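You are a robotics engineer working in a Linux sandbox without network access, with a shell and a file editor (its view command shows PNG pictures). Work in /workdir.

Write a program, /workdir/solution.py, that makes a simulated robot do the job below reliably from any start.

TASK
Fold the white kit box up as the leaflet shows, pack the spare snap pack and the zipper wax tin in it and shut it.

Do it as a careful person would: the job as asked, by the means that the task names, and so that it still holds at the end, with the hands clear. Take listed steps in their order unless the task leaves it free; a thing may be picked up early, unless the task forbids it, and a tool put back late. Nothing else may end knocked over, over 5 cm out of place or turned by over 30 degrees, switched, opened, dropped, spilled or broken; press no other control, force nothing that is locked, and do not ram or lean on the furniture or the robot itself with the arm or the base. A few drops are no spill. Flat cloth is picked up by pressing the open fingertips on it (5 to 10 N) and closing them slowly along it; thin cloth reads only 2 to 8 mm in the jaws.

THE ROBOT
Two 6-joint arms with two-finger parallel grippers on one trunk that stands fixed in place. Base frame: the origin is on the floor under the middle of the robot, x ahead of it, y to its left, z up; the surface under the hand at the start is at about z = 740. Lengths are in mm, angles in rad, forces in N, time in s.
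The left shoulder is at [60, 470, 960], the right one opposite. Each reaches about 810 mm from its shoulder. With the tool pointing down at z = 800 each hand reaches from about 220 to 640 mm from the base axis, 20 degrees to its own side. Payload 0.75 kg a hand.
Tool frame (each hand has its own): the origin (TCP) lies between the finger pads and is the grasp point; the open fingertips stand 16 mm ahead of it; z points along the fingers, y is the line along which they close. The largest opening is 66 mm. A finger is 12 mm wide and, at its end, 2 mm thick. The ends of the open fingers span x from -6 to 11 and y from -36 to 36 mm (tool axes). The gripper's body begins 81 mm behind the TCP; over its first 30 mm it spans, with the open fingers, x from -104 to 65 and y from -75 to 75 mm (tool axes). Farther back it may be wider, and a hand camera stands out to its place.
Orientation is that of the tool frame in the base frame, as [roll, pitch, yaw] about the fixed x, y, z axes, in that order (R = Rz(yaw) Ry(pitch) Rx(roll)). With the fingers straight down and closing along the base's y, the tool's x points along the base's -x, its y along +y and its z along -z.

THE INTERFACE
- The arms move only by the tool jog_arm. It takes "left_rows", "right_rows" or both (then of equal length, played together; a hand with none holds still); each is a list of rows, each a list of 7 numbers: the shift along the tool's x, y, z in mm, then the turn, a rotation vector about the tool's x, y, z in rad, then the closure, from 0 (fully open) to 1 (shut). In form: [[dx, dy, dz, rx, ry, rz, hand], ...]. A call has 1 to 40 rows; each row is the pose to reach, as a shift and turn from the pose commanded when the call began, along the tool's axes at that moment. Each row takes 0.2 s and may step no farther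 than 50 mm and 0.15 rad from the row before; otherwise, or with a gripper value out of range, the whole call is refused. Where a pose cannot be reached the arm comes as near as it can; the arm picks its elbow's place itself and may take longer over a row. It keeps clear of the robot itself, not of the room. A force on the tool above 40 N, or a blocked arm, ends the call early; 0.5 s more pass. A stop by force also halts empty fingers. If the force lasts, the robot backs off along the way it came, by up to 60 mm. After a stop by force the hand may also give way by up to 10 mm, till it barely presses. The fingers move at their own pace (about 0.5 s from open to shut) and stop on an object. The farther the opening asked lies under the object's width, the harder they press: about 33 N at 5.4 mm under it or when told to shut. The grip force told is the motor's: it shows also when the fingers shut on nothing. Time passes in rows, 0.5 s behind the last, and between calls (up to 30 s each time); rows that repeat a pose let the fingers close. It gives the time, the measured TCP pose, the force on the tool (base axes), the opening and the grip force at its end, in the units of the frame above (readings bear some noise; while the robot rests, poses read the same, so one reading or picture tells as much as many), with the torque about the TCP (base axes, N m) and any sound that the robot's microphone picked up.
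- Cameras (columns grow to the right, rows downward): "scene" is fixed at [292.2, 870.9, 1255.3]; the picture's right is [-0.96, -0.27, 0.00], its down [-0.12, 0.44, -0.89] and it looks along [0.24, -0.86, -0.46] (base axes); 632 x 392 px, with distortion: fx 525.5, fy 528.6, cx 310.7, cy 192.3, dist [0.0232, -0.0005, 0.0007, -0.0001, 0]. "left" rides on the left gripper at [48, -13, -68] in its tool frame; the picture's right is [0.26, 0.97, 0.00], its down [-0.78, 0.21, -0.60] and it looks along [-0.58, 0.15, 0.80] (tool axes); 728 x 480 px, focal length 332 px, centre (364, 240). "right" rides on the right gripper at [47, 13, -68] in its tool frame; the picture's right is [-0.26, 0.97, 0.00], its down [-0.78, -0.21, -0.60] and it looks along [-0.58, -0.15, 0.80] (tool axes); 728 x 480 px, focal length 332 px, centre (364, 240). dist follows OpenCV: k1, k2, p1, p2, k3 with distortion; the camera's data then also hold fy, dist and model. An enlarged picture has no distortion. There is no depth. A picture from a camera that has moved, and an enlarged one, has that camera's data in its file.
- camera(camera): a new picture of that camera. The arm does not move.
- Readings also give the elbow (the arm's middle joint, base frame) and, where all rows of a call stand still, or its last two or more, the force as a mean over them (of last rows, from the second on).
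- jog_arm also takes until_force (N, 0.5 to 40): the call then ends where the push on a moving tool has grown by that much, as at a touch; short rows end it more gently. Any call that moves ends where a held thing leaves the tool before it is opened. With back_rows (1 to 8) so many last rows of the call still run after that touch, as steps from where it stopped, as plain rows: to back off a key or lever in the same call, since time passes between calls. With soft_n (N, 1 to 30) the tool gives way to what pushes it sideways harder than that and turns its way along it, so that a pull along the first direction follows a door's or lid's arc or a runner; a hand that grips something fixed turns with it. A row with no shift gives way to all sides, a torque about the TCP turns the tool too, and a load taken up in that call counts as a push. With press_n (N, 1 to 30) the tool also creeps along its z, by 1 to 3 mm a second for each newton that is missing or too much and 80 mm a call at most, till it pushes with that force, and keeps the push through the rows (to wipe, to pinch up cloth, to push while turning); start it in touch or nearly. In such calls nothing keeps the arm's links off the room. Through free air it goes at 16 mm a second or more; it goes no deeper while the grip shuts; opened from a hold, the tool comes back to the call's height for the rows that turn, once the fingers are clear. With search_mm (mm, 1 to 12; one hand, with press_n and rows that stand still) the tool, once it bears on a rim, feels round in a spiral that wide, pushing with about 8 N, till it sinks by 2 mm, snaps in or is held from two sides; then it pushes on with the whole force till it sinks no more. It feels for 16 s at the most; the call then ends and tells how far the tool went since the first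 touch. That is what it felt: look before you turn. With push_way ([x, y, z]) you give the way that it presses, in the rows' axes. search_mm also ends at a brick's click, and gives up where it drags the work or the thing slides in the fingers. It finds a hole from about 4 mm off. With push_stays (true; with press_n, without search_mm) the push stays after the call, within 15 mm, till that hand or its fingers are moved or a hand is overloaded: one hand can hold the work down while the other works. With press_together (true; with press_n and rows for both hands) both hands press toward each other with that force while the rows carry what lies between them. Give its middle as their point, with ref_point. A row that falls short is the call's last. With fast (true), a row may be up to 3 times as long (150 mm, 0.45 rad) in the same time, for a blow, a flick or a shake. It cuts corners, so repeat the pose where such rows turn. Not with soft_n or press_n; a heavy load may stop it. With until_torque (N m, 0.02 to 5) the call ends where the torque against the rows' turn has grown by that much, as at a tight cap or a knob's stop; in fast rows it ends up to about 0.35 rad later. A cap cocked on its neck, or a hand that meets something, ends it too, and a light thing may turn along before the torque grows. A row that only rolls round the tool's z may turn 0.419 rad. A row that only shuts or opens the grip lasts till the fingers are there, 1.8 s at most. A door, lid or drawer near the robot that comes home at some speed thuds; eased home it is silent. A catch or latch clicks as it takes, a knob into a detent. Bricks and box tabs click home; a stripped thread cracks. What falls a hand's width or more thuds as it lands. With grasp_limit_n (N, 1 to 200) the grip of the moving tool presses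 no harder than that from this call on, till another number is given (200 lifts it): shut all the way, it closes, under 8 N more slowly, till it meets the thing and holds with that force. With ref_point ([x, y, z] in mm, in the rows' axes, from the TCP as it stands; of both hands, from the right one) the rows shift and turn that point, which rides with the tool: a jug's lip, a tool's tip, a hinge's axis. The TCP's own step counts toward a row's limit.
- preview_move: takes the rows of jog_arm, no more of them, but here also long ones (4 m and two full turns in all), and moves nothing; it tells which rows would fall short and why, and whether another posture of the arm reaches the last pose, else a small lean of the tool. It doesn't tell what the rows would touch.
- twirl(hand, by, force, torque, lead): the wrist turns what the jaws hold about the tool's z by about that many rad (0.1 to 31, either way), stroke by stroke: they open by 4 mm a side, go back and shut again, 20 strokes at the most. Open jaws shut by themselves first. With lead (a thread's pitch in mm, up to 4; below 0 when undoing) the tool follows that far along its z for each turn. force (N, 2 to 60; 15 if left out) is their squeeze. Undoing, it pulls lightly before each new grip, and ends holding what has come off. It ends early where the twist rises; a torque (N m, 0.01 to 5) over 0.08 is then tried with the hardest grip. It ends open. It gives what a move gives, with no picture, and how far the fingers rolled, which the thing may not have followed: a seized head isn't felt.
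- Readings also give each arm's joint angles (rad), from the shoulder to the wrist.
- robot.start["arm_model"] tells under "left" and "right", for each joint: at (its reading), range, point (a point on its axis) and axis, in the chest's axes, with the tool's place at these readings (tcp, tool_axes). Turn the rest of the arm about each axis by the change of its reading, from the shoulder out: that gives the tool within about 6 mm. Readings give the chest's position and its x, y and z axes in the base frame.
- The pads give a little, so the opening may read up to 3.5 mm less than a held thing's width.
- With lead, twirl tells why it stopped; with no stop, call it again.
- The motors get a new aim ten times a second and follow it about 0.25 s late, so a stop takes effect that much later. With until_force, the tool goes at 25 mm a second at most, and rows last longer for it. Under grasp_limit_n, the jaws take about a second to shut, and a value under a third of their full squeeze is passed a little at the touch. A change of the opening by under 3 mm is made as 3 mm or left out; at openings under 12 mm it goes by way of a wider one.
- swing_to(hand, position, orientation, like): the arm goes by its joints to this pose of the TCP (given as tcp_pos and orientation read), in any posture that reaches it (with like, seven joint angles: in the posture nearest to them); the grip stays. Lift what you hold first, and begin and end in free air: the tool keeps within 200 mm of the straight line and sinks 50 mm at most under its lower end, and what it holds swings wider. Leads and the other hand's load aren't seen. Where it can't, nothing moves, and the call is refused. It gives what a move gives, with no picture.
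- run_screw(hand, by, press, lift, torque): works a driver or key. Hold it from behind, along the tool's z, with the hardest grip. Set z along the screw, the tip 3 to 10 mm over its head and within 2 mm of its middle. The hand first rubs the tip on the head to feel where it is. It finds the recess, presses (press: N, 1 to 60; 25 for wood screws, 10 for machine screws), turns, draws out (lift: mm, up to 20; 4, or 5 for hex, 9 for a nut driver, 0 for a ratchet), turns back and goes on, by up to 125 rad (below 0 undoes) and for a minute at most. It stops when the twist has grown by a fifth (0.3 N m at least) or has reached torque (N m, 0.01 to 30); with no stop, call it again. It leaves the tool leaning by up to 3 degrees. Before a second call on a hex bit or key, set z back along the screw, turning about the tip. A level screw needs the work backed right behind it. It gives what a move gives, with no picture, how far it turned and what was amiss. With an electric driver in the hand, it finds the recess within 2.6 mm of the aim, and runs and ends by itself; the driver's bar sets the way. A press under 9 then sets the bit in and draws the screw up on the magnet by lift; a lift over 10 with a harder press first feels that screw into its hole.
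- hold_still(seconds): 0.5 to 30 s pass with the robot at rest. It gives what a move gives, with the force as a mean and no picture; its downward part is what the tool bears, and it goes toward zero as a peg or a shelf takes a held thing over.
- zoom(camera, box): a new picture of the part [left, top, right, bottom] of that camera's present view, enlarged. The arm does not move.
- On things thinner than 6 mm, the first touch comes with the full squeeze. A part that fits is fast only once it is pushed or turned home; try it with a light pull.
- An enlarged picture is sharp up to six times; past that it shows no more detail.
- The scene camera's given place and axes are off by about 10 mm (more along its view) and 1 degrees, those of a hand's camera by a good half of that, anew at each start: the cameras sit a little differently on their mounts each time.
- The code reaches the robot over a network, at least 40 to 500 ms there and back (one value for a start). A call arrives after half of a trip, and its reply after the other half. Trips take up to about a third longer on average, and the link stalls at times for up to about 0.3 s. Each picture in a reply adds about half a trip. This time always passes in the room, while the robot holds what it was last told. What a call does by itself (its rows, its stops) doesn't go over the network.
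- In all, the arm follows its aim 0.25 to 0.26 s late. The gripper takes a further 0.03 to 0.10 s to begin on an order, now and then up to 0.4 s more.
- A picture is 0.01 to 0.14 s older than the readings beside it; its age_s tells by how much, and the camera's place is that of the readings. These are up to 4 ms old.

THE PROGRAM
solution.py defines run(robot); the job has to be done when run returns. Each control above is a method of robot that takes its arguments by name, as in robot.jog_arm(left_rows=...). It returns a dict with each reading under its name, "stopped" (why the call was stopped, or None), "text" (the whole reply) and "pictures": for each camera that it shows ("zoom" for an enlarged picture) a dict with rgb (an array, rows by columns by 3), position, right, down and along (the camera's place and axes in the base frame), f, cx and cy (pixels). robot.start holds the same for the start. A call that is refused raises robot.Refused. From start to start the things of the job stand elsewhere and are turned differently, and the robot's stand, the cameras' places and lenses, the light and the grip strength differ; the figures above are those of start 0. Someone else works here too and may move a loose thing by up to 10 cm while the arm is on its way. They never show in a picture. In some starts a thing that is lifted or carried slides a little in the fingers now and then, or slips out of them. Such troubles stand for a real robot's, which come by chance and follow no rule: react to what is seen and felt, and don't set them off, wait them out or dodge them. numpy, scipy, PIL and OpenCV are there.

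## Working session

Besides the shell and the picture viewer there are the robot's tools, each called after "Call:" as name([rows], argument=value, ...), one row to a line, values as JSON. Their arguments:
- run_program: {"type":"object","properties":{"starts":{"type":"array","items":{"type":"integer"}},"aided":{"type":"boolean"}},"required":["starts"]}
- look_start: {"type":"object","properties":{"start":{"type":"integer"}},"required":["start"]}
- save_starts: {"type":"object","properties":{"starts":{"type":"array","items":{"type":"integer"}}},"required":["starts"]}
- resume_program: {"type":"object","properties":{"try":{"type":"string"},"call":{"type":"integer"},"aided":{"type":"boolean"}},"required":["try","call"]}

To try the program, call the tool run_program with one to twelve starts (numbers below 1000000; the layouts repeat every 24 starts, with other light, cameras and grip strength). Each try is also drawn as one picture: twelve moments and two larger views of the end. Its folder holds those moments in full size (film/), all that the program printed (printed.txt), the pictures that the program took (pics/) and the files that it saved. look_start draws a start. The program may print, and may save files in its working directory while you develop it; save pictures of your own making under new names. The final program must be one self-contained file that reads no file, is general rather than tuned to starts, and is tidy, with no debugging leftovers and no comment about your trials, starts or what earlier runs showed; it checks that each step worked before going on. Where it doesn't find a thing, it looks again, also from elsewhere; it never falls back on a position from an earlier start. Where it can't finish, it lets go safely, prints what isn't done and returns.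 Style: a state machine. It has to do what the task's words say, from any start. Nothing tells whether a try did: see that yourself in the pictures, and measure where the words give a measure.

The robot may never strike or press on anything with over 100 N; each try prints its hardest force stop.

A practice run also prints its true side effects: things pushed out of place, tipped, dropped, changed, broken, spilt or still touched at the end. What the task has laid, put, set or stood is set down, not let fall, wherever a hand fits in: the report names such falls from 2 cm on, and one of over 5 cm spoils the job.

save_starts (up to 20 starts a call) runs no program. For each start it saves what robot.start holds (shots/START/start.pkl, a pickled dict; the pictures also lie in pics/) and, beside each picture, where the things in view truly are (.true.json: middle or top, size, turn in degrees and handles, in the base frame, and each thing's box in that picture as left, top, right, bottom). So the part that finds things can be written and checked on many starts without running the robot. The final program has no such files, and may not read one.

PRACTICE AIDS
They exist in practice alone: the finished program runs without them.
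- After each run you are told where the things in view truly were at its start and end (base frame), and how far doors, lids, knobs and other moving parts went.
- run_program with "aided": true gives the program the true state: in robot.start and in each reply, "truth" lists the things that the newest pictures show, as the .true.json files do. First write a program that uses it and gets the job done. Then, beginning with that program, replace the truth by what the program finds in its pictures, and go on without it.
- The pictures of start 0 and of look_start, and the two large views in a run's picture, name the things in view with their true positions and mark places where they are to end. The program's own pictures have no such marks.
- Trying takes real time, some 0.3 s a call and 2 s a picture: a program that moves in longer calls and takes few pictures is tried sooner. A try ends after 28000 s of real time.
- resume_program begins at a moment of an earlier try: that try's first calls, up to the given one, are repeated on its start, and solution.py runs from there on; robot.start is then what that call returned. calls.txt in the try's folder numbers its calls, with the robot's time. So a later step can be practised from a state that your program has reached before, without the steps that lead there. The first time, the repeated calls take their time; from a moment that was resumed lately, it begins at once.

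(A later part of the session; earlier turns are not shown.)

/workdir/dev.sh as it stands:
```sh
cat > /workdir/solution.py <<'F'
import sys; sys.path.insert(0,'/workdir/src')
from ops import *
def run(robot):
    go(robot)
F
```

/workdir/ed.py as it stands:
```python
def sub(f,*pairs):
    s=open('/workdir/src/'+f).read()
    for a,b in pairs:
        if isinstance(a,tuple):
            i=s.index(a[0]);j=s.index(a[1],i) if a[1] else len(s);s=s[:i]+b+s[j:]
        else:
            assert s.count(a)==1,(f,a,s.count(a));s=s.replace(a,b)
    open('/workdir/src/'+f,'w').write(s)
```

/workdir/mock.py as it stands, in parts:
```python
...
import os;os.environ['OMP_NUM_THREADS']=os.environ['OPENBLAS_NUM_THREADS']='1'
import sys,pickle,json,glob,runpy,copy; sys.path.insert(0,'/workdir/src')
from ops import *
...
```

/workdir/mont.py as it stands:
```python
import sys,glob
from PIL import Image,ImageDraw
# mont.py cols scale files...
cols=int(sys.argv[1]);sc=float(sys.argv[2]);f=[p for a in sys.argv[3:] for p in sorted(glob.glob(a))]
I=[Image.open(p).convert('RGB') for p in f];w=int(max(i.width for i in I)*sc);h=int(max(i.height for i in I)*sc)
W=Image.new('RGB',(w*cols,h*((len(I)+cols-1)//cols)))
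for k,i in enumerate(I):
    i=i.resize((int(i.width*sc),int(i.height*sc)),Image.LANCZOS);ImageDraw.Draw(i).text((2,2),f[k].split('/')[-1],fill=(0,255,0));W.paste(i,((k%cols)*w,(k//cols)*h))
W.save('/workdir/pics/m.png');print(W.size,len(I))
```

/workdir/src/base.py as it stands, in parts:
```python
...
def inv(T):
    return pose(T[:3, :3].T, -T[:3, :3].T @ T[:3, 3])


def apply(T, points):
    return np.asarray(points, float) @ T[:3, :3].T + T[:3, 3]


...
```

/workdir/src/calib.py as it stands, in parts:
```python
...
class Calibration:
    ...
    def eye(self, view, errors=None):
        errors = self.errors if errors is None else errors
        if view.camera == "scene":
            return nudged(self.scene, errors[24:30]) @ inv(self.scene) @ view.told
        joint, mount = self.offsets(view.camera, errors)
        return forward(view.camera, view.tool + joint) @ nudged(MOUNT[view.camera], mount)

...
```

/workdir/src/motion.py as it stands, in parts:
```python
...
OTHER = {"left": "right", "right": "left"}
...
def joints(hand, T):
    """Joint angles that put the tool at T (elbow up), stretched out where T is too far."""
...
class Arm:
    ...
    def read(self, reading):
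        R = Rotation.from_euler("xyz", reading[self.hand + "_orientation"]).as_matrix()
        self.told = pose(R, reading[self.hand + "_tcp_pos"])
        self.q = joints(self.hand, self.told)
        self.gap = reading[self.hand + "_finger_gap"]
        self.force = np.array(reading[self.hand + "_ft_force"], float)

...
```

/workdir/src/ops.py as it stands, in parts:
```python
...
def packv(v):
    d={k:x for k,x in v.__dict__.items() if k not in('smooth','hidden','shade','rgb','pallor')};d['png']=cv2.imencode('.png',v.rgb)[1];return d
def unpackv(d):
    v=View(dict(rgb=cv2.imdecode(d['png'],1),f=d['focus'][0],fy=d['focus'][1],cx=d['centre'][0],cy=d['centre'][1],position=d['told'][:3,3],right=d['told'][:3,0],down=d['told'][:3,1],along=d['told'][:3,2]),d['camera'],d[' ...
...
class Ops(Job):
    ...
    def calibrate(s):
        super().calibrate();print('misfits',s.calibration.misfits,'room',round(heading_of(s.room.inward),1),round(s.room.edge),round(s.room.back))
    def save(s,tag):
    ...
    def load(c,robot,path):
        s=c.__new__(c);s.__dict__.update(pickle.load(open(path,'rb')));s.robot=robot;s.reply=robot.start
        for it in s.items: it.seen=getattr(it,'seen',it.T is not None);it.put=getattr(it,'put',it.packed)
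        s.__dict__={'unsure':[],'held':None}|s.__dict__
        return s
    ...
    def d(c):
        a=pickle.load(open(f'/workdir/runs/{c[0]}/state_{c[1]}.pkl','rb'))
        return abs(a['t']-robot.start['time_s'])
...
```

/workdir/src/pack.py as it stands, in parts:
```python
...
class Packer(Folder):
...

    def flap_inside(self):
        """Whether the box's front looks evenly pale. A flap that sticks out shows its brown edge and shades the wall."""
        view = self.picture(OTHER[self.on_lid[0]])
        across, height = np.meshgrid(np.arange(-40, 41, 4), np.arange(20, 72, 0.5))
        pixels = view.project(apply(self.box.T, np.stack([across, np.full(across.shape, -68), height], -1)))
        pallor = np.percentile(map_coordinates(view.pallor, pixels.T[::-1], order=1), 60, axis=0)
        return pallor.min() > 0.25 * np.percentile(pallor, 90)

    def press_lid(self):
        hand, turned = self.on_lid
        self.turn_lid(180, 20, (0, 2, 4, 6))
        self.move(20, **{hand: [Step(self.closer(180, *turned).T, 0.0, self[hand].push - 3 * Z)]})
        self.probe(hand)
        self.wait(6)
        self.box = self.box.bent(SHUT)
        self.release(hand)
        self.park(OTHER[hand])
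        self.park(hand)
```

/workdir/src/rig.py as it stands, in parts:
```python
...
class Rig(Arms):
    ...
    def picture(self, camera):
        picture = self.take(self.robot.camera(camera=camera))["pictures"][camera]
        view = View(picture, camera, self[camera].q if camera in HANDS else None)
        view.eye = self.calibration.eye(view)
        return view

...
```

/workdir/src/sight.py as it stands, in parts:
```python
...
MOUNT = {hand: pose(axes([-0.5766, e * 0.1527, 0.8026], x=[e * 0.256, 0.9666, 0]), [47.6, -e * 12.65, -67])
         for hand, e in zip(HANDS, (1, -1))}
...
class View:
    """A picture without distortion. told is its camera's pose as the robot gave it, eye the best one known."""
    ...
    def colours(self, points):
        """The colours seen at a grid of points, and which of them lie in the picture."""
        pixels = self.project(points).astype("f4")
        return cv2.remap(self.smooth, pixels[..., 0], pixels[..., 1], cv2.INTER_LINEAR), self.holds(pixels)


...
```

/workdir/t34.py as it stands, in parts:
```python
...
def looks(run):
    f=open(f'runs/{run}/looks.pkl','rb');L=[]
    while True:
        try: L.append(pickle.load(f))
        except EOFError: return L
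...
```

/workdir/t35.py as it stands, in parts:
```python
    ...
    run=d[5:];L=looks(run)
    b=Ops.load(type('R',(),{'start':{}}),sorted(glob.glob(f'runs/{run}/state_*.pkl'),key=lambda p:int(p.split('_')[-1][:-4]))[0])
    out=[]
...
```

View /tmp/m.png

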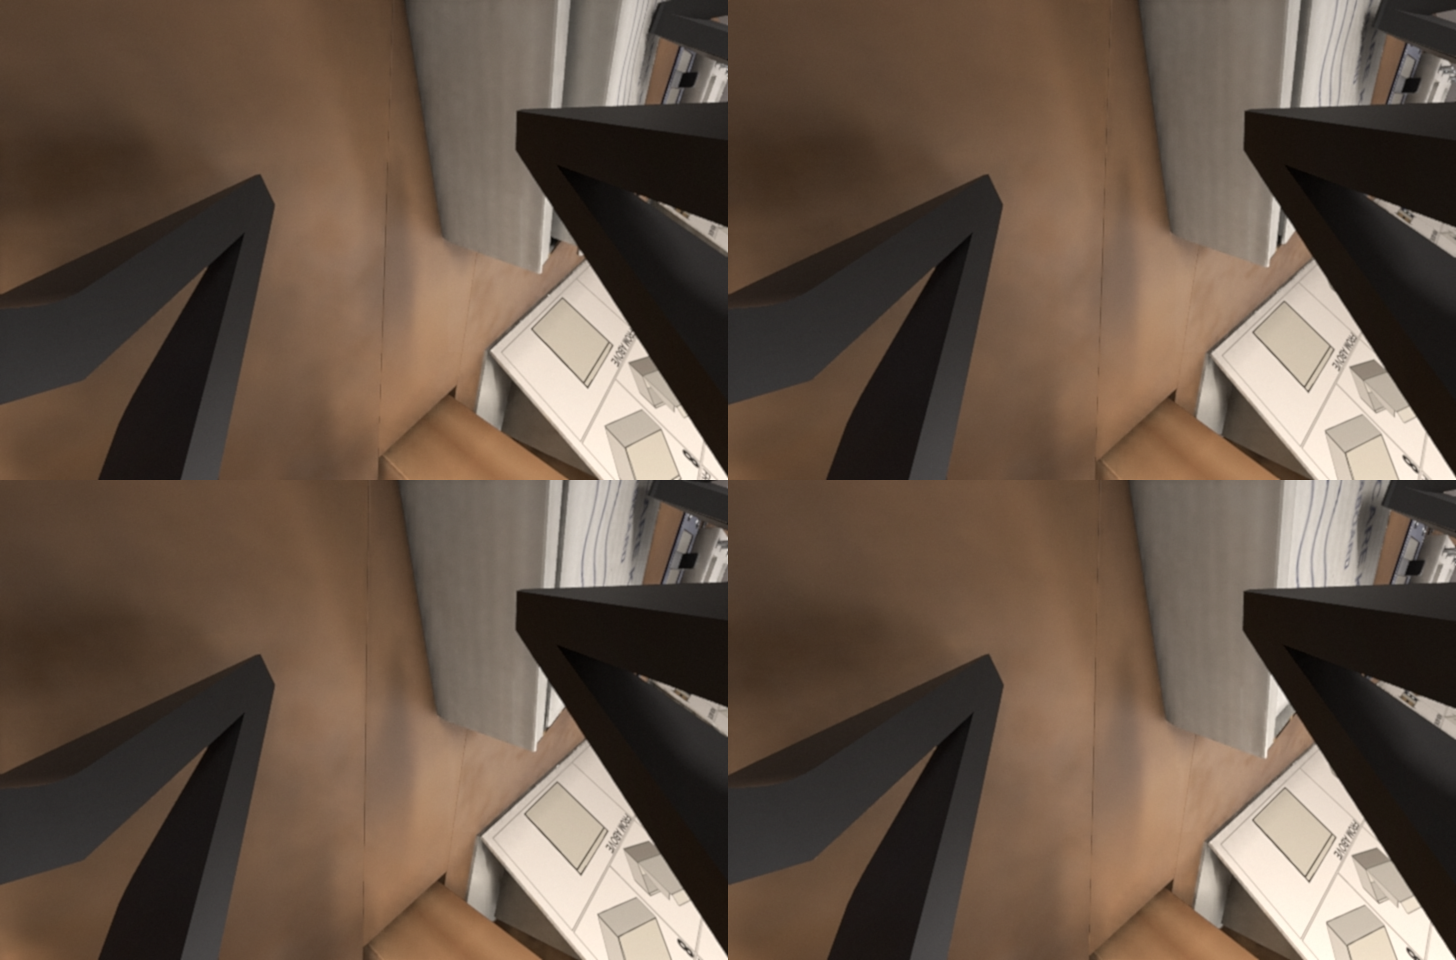

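```bash
cd /workdir && grep -H "flap inside" runs/*/log.txt | cut -c1-170; ls t*.py | tr '\n' ' '; grep -l "pallor" t*.py
```

```text
runs/061_start28/log.txt:    flap inside True front=90 top=88 inner=91 back=87 lid=81 flap=95 w-=99 w+=96
runs/061_start32/log.txt:    flap inside True front=90 top=85 inner=94 back=87 lid=81 flap=95 w-=99 w+=95
runs/061_start34/log.txt:    flap inside True front=90 top=86 inner=93 back=87 lid=83 flap=94 w-=97 w+=95
runs/061_start42/log.txt:    flap inside True front=90 top=81 inner=98 back=88 lid=69 flap=94 w-=97 e-+=95 w+=97 e++=95
runs/061_start42/log.txt:    flap inside False front=90 top=81 inner=98 back=66 lid=104 flap=27 w-=110 e-+=172 w+=111 e++=172
runs/061_start42/log.txt:    flap inside False front=90 top=81 inner=98 back=56 lid=110 flap=27 w-=105 e-+=172 w+=105 e++=172
runs/061_start42/log.txt:    flap inside True front=90 top=81 inner=98 back=51 lid=113 flap=39 w-=105 e-+=172 w+=105 e++=172
runs/061_start42/log.txt:    flap inside False front=90 top=81 inner=98 back=45 lid=119 flap=23 w-=108 e-+=172 w+=108 e++=172
runs/061_start44/log.txt:    flap inside True front=90 top=90 inner=89 back=87 lid=83 flap=94 w-=97 w+=100
runs/061_start45/log.txt:    flap inside True front=90 top=88 inner=91 back=87 lid=79 flap=95 w-=97 w+=98
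runs/062_start25/log.txt:    flap inside False front=90 top=91 inner=89 back=90 lid=81 flap=59 w-=97 w+=97
runs/062_start25/log.txt:    flap inside False front=90 top=91 inner=89 back=90 lid=81 flap=52 w-=97 w+=97
runs/062_start25/log.txt:    flap inside False front=90 top=90 inner=89 back=90 lid=81 flap=57 w-=97 w+=97
runs/062_start25/log.txt:    flap inside False front=90 top=90 inner=89 back=90 lid=81 flap=52 w-=97 w+=97
runs/062_start33/log.txt:    flap inside True front=90 top=90 inner=90 back=87 lid=87 flap=92 w-=98 w+=93
runs/062_start35/log.txt:    flap inside False front=90 top=90 inner=89 back=90 lid=81 flap=58 w-=98 w+=94
runs/062_start35/log.txt:    flap inside False front=90 top=90 inner=89 back=90 lid=82 flap=53 w-=98 w+=94
runs/062_start35/log.txt:    flap inside False front=90 top=90 inner=89 back=90 lid=82 flap=55 w-=98 w+=94
runs/062_start35/log.txt:    flap inside False front=90 top=90 inner=89 back=90 lid=81 flap=51 w-=98 w+=94
runs/062_start35/log.txt:    flap inside False front=90 top=90 inner=89 back=89 lid=82 flap=56 w-=98 w+=94
runs/062_start36/log.txt:    flap inside True front=90 top=90 inner=89 back=87 lid=85 flap=93 w-=99 w+=95
runs/062_start37/log.txt:    flap inside True front=90 top=90 inner=89 back=87 lid=84 flap=93 w-=96 w+=96
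runs/062_start40/log.txt:    flap inside False front=90 top=90 inner=89 back=88 lid=84 flap=50 w-=99 w+=94
runs/062_start40/log.txt:    flap inside False front=90 top=90 inner=89 back=87 lid=85 flap=49 w-=99 w+=94
runs/062_start40/log.txt:    flap inside False front=90 top=90 inner=89 back=89 lid=82 flap=54 w-=99 w+=94
runs/062_start40/log.txt:    flap inside False front=90 top=90 inner=89 back=87 lid=85 flap=50 w-=98 w+=94
runs/062_start44/log.txt:    flap inside True front=90 top=90 inner=90 back=87 lid=85 flap=92 w-=99 w+=93
runs/062_start46/log.txt:    flap inside False front=90 top=88 inner=91 back=90 lid=80 flap=62 w-=98 w+=97
runs/062_start46/log.txt:    flap inside False front=90 top=88 inner=91 back=90 lid=80 flap=61 w-=97 w+=97
runs/062_start46/log.txt:    flap inside False front=90 top=88 inner=91 back=90 lid=81 flap=59 w-=97 w+=97
runs/062_start46/log.txt:    flap inside False front=90 top=88 inner=91 back=89 lid=82 flap=59 w-=97 w+=97
runs/062_start46/log.txt:    flap inside False front=90 top=88 inner=91 back=89 lid=81 flap=60 w-=97 w+=97
runs/062_start47/log.txt:    flap inside False front=90 top=89 inner=90 back=69 lid=98 flap=31 w-=104 e-+=172 w+=105 e++=172
runs/062_start47/log.txt:    flap inside False front=90 top=89 inner=90 back=36 lid=126 flap=20 w-=113 e-+=172 w+=113 e++=172
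runs/063_start25/log.txt:    flap inside True front=90 top=90 inner=89 back=88 lid=90 flap=90 w-=97 w+=97
runs/064_start25/log.txt:    flap inside True front=90 top=90 inner=89 back=87 lid=85 flap=93 w-=97 w+=98
runs/066_start1003/log.txt:    flap inside True front=90 top=90 inner=90 back=87 lid=87 flap=92 w-=97 w+=95
runs/066_start2004/log.txt:    flap inside True front=90 top=88 inner=91 back=87 lid=84 flap=93 w-=98 w+=94
runs/066_start3005/log.txt:    flap inside True front=90 top=90 inner=89 back=88 lid=84 flap=94 w-=99 w+=94
runs/066_start35/log.txt:    flap inside True front=90 top=90 inner=89 back=88 lid=85 flap=93 w-=95 w+=98
runs/066_start40/log.txt:    flap inside True front=90 top=87 inner=92 back=88 lid=87 flap=92 w-=97 w+=98
runs/066_start4006/log.txt:    flap inside True front=90 top=90 inner=89 back=87 lid=86 flap=92 w-=100 w+=94
runs/066_start42/log.txt:    flap inside True front=90 top=89 inner=90 back=87 lid=84 flap=93 w-=96 w+=96
runs/066_start47/log.txt:    flap inside True front=90 top=90 inner=89 back=88 lid=91 flap=89 w-=97 w+=96
runs/066_start5015/log.txt:    flap inside True front=90 top=88 inner=91 back=87 lid=84 flap=93 w-=98 w+=97
t1.py t10.py t11.py t12.py t13.py t14.py t15.py t16.py t17.py t18.py t19.py t2.py t20.py t21.py t22.py t23.py t24.py t25.py t26.py t27.py t28.py t29.py t3.py t30.py t31.py t32.py t33.py t34.py t35.py t36.py t4.py t5.py t6.py t7.py t8.py t9.py top.py t24.py
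```

```bash
cd /workdir && cat t24.py | head -40; cat runs/070_start100014/pics/590_right.json; python - <<'E'
import pickle,glob,os,sys
sys.path.insert(0,'src')
for r in ['062_start25','062_start35','062_start40','062_start46','062_start47','066_start35']:
    fs=sorted(glob.glob(f'runs/{r}/pics/*.png'));n=[os.path.basename(f) for f in fs]
    print(r,n[-22:])
E
```

```text
from lk import *
np.set_printoptions(precision=2,linewidth=250)
for run,n0 in (('060_start6',825),('060_start17',520),('060_start20',540),('059_start5',500)):
    d=next(d for d in looks(run) if d['n']>=n0);v=vs(d)[2];b=d['before']
    print(run,'eye',apply(inv(b.T),v.eye[:3,3]))
    u,z=np.meshgrid(np.arange(-20,21,4.),np.arange(10,84,2.));P=apply(b.T,np.stack([u,0*u-68,z],-1));px=v.project(P)
    pr=np.median(map_coordinates(v.pallor,[px[...,1],px[...,0]],order=1),1);print(' '.join(f'{100*x:.0f}' for x in pr))
{"position": [414.3, -248.1, 857.2], "right": [0.086, 0.7182, 0.6905], "down": [0.9225, -0.3193, 0.2171], "along": [0.3765, 0.6183, -0.6899], "f": 331.6, "cx": 364.0, "cy": 240.0, "age_s": 0.027}062_start25 ['591_right.png', '595_scene.png', '597_scene.png', '599_right.png', '601_scene.png', '602_zoom.png', '603_left.png', '604_right.png', '607_scene.png', '609_scene.png', '611_right.png', '613_scene.png', '614_zoom.png', '615_left.png', '616_right.png', '621_scene.png', '623_scene.png', '625_right.png', '627_scene.png', '628_zoom.png', '629_left.png', '630_right.png']
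062_start35 ['643_left.png', '644_right.png', '647_zoom.png', '658_scene.png', '659_zoom.png', '660_left.png', '661_right.png', '664_zoom.png', '676_scene.png', '677_zoom.png', '678_left.png', '679_right.png', '682_zoom.png', '692_scene.png', '693_zoom.png', '694_left.png', '695_right.png', '698_zoom.png', '709_scene.png', '710_zoom.png', '711_left.png', '712_right.png']
062_start40 ['602_scene.png', '604_scene.png', '606_right.png', '608_scene.png', '609_zoom.png', '610_left.png', '611_right.png', '614_scene.png', '616_scene.png', '618_right.png', '620_scene.png', '621_zoom.png', '622_left.png', '623_right.png', '628_scene.png', '630_scene.png', '632_scene.png', '634_right.png', '636_scene.png', '637_zoom.png', '638_left.png', '639_right.png']
062_start46 ['614_right.png', '617_scene.png', '619_scene.png', '621_right.png', '623_scene.png', '624_zoom.png', '625_left.png', '626_right.png', '629_scene.png', '631_scene.png', '633_right.png', '635_scene.png', '636_zoom.png', '637_left.png', '638_right.png', '642_scene.png', '644_scene.png', '646_right.png', '648_scene.png', '649_zoom.png', '650_left.png', '651_right.png']
062_start47 ['752_scene.png', '754_scene.png', '756_scene.png', '758_scene.png', '764_scene.png', '766_scene.png', '768_right.png', '770_scene.png', '771_zoom.png', '772_left.png', '773_right.png', '777_scene.png', '779_scene.png', '781_scene.png', '783_scene.png', '785_scene.png', '787_right.png', '789_scene.png', '790_zoom.png', '791_left.png', '792_right.png', '797_scene.png']
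066_start35 ['513_right.png', '518_scene.png', '522_zoom.png', '527_scene.png', '532_scene.png', '533_zoom.png', '534_left.png', '535_right.png', '538_zoom.png', '546_scene.png', '548_zoom.png', '549_left.png', '550_right.png', '555_scene.png', '557_scene.png', '559_right.png', '561_scene.png', '563_scene.png', '571_scene.png', '572_zoom.png', '573_left.png', '574_right.png']
```

```bash
cd /workdir && cat > t37.py <<'E'
import sys,glob,os,json,re;sys.path.insert(0,'/workdir/src')
from ops import *
data=[]
for run in sorted(glob.glob('runs/06[1-6]_start*')):
    log=open(run+'/log.txt').read();labels=re.findall(r'flap inside (\w+) .*back=(\d+) lid=(\d+) flap=(\d+)',log)
    if not labels: continue
    fs=sorted(glob.glob(run+'/pics/*.png'),key=lambda f:int(os.path.basename(f).split('_')[0]));n=[os.path.basename(f) for f in fs]
    lone=[f for i,f in enumerate(fs) if 'right' in f and 'left' not in n[i-1] and i]
    got=[]
    for f in lone:
        j=json.load(open(f[:-3]+'json'))
        if j['position'][2]<880 and j['along'][1]>.4: got.append((f,j))
    st=sorted(glob.glob(run+'/state_*.pkl'),key=lambda f:int(re.findall(r'state_(\d+)',f)[0]))
    s=pickle.load(open(st[-1],'rb'))
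    L=[];F=open(run+'/looks.pkl','rb')
    try:
        while 1: L.append(pickle.load(F))
    except EOFError: pass
    boxes=[d['box'] for d in L if 'lid' in d['creases']]
    print(run,len(labels),len(got),len(boxes))
    if len(got)!=len(labels): continue
    for k,((f,j),lab) in enumerate(zip(got,labels)):
        j['rgb']=cv2.imread(f)[...,::-1];v=View(j,'right');v.tool=joints('right',v.told@inv(MOUNT['right']));v.eye=s['calibration'].eye(v)
        data.append((f,lab,packv(v),boxes[min(k,len(boxes)-1)]))
pickle.dump(data,open('flaps.pkl','wb'))
tiles=[]
for f,lab,v,box in data:
    v=unpackv(v);h,u=np.meshgrid(np.arange(90,0,-.6),np.arange(-90,90,1.2),indexing='ij');c,_=v.colours(apply(box.T,np.stack([u,0*u-68,h],-1)))
    c=np.ascontiguousarray(c[...,::-1]).astype('u1');cv2.putText(c,f'{f[5:].split("/")[0].replace("start","")} {lab[0][0]}',(0,12),0,.45,(0,255,0));cv2.putText(c,'/'.join(lab[1:]),(0,145),0,.45,(0,255,0));c[58,:8]=(0,0,255);tiles.append(c)
while len(tiles)%8: tiles.append(tiles[0]*0)
cv2.imwrite('/tmp/m.png',np.vstack([np.hstack(tiles[i:i+8]) for i in range(0,len(tiles),8)]))
E
python t37.py
```

```text
runs/061_start28 1 1 1
runs/061_start32 1 1 1
runs/061_start34 1 1 1
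runs/061_start42 5 5 5
runs/061_start44 1 1 1
runs/061_start45 1 1 1
runs/062_start25 4 4 5
runs/062_start33 1 1 1
runs/062_start35 5 5 6
runs/062_start36 1 1 1
runs/062_start37 1 1 1
runs/062_start40 4 4 5
runs/062_start44 1 1 1
runs/062_start46 5 5 5
runs/062_start47 2 2 4
runs/063_start25 1 1 2
runs/064_start25 1 1 2Traceback (most recent call last):
  File "/workdir/t37.py", line 5, in <module>
    log=open(run+'/log.txt').read();labels=re.findall(r'flap inside (\w+) .*back=(\d+) lid=(\d+) flap=(\d+)',log)
        ~~~~^^^^^^^^^^^^^^^^
FileNotFoundError: [Errno 2] No such file or directory: 'runs/065_start38/log.txt'
```

View /tmp/m.png

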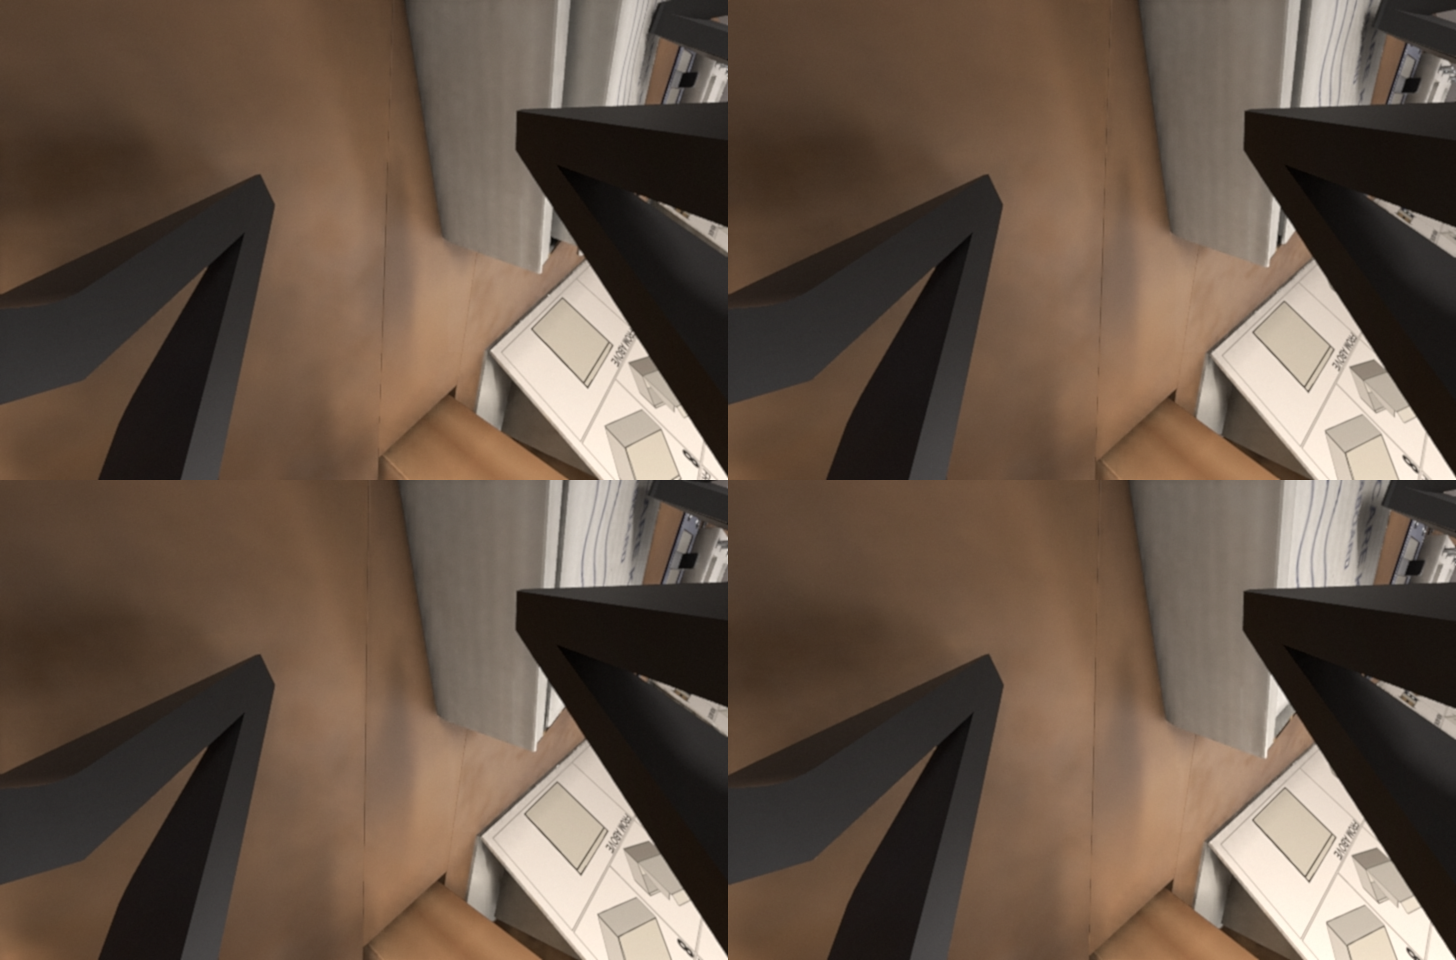

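```bash
cd /workdir && sed -i "s|^    log=open(run+'/log.txt')|    if not os.path.exists(run+'/log.txt'): continue\n    log=open(run+'/log.txt')|" t37.py && python t37.py | tail -3
```

```text
runs/066_start42 1 1 2
runs/066_start47 1 1 2
runs/066_start5015 1 1 2
```

View /tmp/m.png

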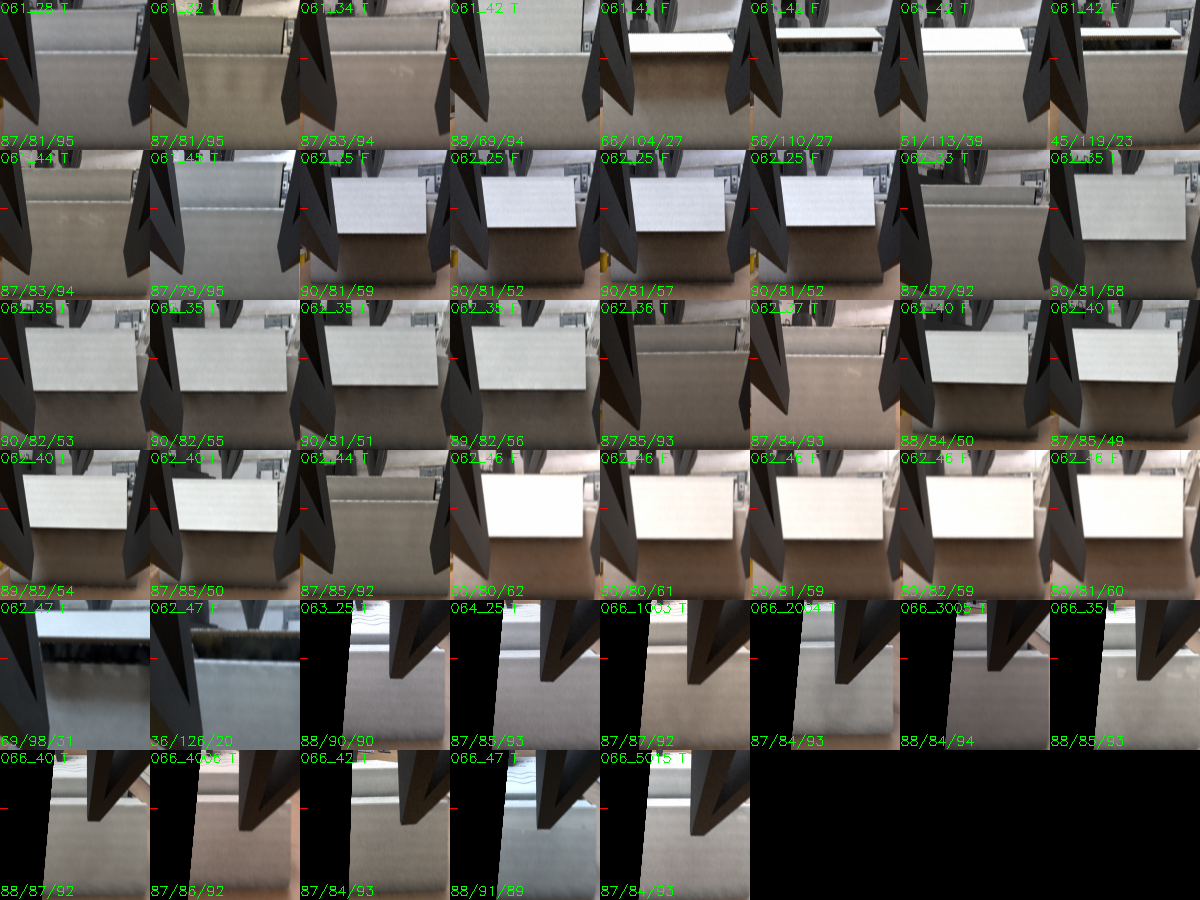

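```bash
cd /workdir && cat > t38.py <<'E'
import sys;sys.path.insert(0,'/workdir/src')
from ops import *
np.set_printoptions(precision=2)
out=[]
for f,lab,v,box in pickle.load(open('flaps.pkl','rb')):
    view=unpackv(v)
    across, height = np.meshgrid(np.arange(-56, 57, 4), np.arange(8, 50))
    colours, seen = view.colours(apply(box.T, np.stack([across, np.full(across.shape, -68), height], -1)))
    light = np.log(colours.mean(-1)[:, seen.all(0)] + 8)
    out.append((round(float(np.abs(np.median(light[4:] - light[:-4], axis=1)).max()),2),int(seen.all(0).sum()),'/'.join(lab[1:])))
for o in sorted(out): print(o,end=' ')
E
python t38.py
```

```text
(0.04, 29, '36/126/20') (0.05, 21, '88/84/94') (0.05, 22, '87/85/93') (0.05, 29, '87/79/95') (0.06, 22, '88/85/93') (0.06, 23, '87/84/93') (0.06, 29, '87/87/92') (0.07, 21, '88/91/89') (0.07, 29, '87/81/95') (0.07, 29, '87/83/94') (0.07, 29, '88/69/94') (0.08, 29, '56/110/27') (0.09, 23, '87/87/92') (0.09, 29, '51/113/39') (0.09, 29, '87/81/95') (0.09, 29, '87/84/93') (0.09, 29, '87/85/93') (0.12, 22, '88/87/92') (0.12, 29, '87/83/94') (0.13, 29, '45/119/23') (0.13, 29, '87/85/92') (0.15, 29, '66/104/27') (0.17, 29, '69/98/31') (0.18, 22, '87/84/93') (0.23, 23, '88/90/90') (0.27, 23, '87/86/92') (0.4, 22, '87/84/93') (1.38, 29, '90/82/53') (1.42, 29, '90/81/58') (1.45, 29, '90/82/55') (1.49, 29, '89/82/56') (1.52, 29, '90/80/62') (1.63, 29, '90/81/51') (1.66, 29, '90/80/61') (1.68, 29, '89/81/60') (1.68, 29, '89/82/59') (1.7, 29, '90/81/59') (1.75, 29, '88/84/50') (1.76, 29, '87/85/49') (1.78, 29, '87/85/50') (1.8, 29, '89/82/54') (1.86, 29, '90/81/52') (1.87, 29, '90/81/59') (1.88, 29, '90/81/52') (1.88, 29, '90/81/57') 
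```

```bash
cd /workdir && sed -i 's/np.abs(np.median(light\[4:\] - light\[:-4\], axis=1)).max()/np.median(light[4:] - light[:-4], axis=1).max()/' t38.py && python t38.py | tr ')' '\n' | sed -n '24,30p' | tr '\n' ' '; python - <<'E'
from ed import sub
sub('pack.py',(("    def flap_inside(self):","    def press_lid"),'''    def flap_inside(self):
        """Whether the front wall looks even. A flap that sticks out ends there in a bright edge, with a shadow under it."""
        view = self.picture(OTHER[self.on_lid[0]])
        across, height = np.meshgrid(np.arange(-56, 57, 4), np.arange(8, 50))
        colours, seen = view.colours(apply(self.box.T, np.stack([across, np.full(across.shape, -68), height], -1)))
        light = np.log(colours.mean(-1)[:, seen.all(0)] + 8)
        return light.size > 0 and np.median(light[4:] - light[:-4], axis=1).max() < 0.6

'''))
E
for r in runs/070_*; do echo $r $(grep -c zoom $r/calls.txt); done; cat t33.py
```

```text
 (0.18, 22, '87/84/93'  (0.23, 23, '88/90/90'  (0.27, 23, '87/86/92'  (0.4, 22, '87/84/93'  (1.38, 29, '90/82/53'  (1.42, 29, '90/81/58'  (1.45, 29, '90/82/55' runs/070_start100009 49
runs/070_start100012 61
runs/070_start100014 57
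runs/070_start100018 52
runs/070_start100020 52
runs/070_start100024 53
runs/070_start100026 51
runs/070_start100027 51
runs/070_start100029 51
runs/070_start100030 53
from plan import *
import craft
def fm(b,plans,depths,turns,A):
    for t in turns:
        for d in depths:
            row=[]
            for a in A:
                box=b.station(d,t,a);o=''
                for k,p in plans.items():
                    c='.'
                    for h in HANDS:
                        craft.Crease.hand=lambda s:h
                        if b.imagine(box,p): c=h[0] if c=='.' else 'B'
                    o+=c
                row.append(o)
            print(f'turn {t:4d} depth {d:3d} ({b.room.depth(box.T[:3,3]):.0f})',*row,flush=True)
A=(-50,0,50,100,150,200,250,300)
def wi(**k): return lambda r:setattr(r,'box',r.box.bent(k))
b=make(14,1,items=False);print('ears',A)
fm(b,{'a':lambda r:r.plan_ear(-1,1),'b':lambda r:r.plan_ear(-1,-1),'c':lambda r:r.plan_ear(1,1),'d':lambda r:r.plan_ear(1,-1)},(50,90),(-70,-90,-110,-130,-150,-170),A)
b=make(14,2,items=False);print('front')
fm(b,{'f':lambda r:r.plan_lift('front',92),'r':lambda r:(wi(front=45)(r),r.plan_roll())},(50,),(-8,-16,-24,188,196,180),A)
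b=make(14,5,items=False);print('flap/back')
fm(b,{'f':lambda r:r.plan_lift('flap',120),'b':lambda r:(wi(flap=60)(r),r.plan_lift('back',97)),'s':lambda r:(wi(flap=60,back=40)(r),r.plan_shut())},(116,92),(160,168,150,20,5),A)
print('shut')
fm(b,{'s':lambda r:(wi(flap=60,back=40)(r),r.plan_shut())},(120,170),(-20,-40,-60,140,120,180,200),A)
```

```bash
cd /workdir && sed -i 's/np.arange(8, 50))/np.arange(8, 47))/; s/axis=1).max() < 0.6/axis=1).max() < 0.8/' src/pack.py && python mont.py 2 0.9 shots/14/pics/*scene*.png shots/14/pics/*left*.png shots/14/pics/*right*.png; python - <<'E'
import json,glob
for f in sorted(glob.glob('/workdir/shots/14/pics/*.true.json')):
    for t in json.load(open(f))['things']:
        if 'kit box ' not in t['name'] or 'leaflet' in t['name']: print(f[-20:],t['name'],t.get('centre'),t.get('size'),t.get('yaw'))
E
cat top.py | head -20
```

```text
(1310, 864) 3
s/000_left.true.json white kit box [416.0, 293.0, 741.0] [173.0, 133.0, 3.0] 67.0
s/000_left.true.json spare snap pack [585.0, 110.0, 749.0] [68.0, 46.0, 18.0] -9.0
s/000_left.true.json zipper wax tin [437.0, 85.0, 749.0] [50.0, 50.0, 18.0] -76.0
s/000_left.true.json kit box leaflet [440.0, 625.0, 873.0] [420.0, 193.0, 265.0] -38.0
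/000_right.true.json white kit box [416.0, 293.0, 741.0] [173.0, 133.0, 3.0] 67.0
/000_right.true.json spare snap pack [585.0, 110.0, 749.0] [68.0, 46.0, 18.0] -9.0
/000_right.true.json zipper wax tin [437.0, 85.0, 749.0] [50.0, 50.0, 18.0] -76.0
/000_right.true.json kit box leaflet [440.0, 625.0, 873.0] [420.0, 193.0, 265.0] -38.0
/000_scene.true.json white kit box [416.0, 293.0, 741.0] [173.0, 133.0, 3.0] 67.0
/000_scene.true.json spare snap pack [585.0, 110.0, 749.0] [68.0, 46.0, 18.0] -9.0
/000_scene.true.json zipper wax tin [437.0, 85.0, 749.0] [50.0, 50.0, 18.0] -76.0
/000_scene.true.json kit box leaflet [440.0, 625.0, 873.0] [420.0, 193.0, 265.0] -38.0
import sys,glob; sys.path.insert(0,'src')
from dev import *
def ortho(P,x0,x1,y0,y1,res,z=740):
    xs=np.arange(x1,x0,-res);ys=np.arange(y1,y0,-res);G=np.stack([*np.meshgrid(xs,ys,indexing='ij'),np.full((len(xs),len(ys)),z)],-1)
    q=apply(inv(camT(P)),G);x=q[...,0]/q[...,2];y=q[...,1]/q[...,2];r2=x*x+y*y;d=P.get('dist')
    k=1+d[0]*r2+d[1]*r2*r2 if d is not None else 1
    u=P['cx']+P['f']*x*k;v=P['cy']+P.get('fy',P['f'])*y*k;u[q[...,2]<1]=-9
    return cv2.remap(P['rgb'],u.astype('f4'),v.astype('f4'),cv2.INTER_LINEAR)
if __name__=='__main__':
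  T=[]
  for s in range(24):
    P=loadpic(f'shots/{s}/pics/000_scene.png');im=ortho(P,100,800,-450,500,3)
    for x in range(200,800,100): cv2.line(im,(0,int((800-x)/3)),(400,int((800-x)/3)),(0,255,255) if x in(300,600) else (0,120,120),1)
    cv2.line(im,(int(500/3),0),(int(500/3),300),(0,255,255),1);cv2.putText(im,str(s),(3,14),0,.5,(0,255,0),2);T.append(im)
  Image.fromarray(np.vstack([np.hstack(T[i:i+5] if i<20 else T[i:]+[T[0]*0]) for i in range(0,24,5)])).save('pics/m.png')
```

View /workdir/pics/m.png

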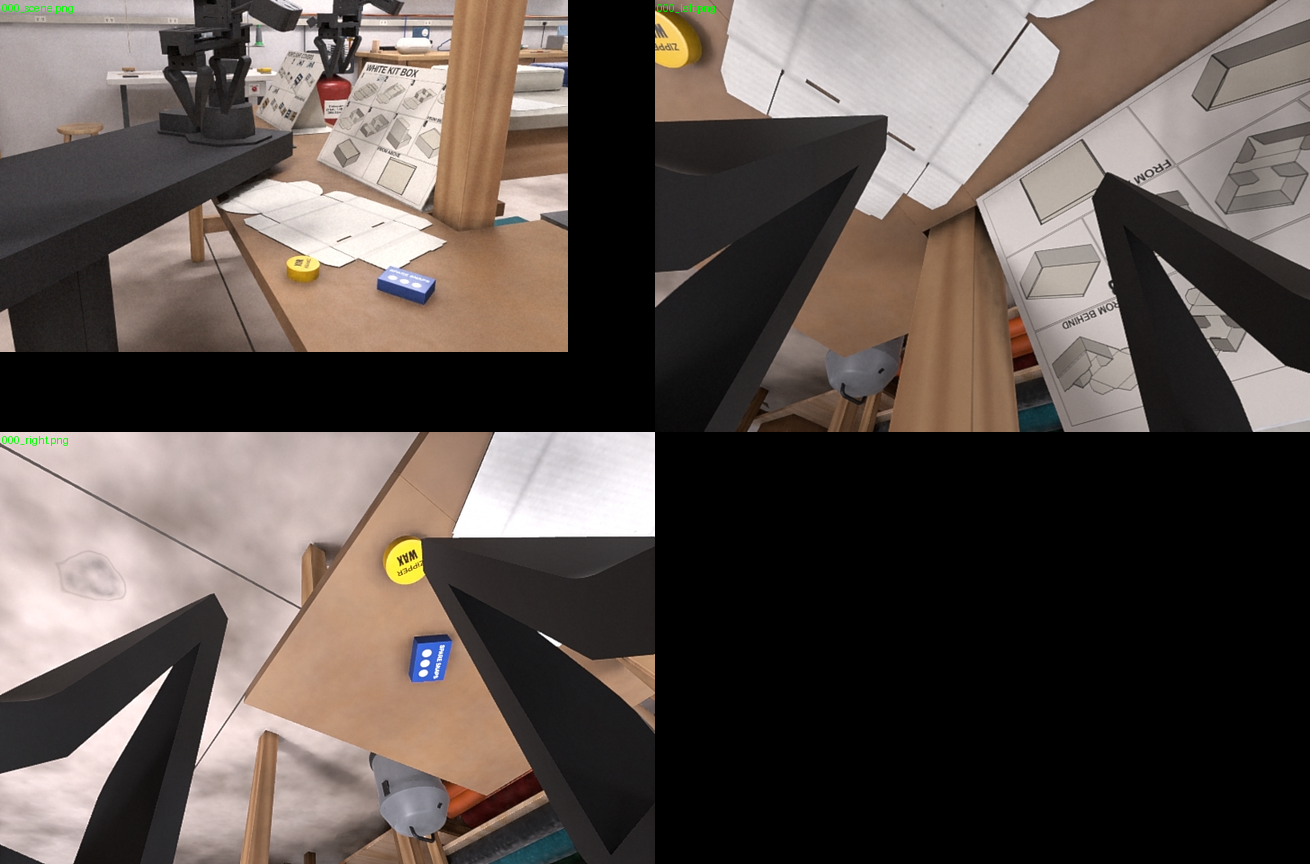

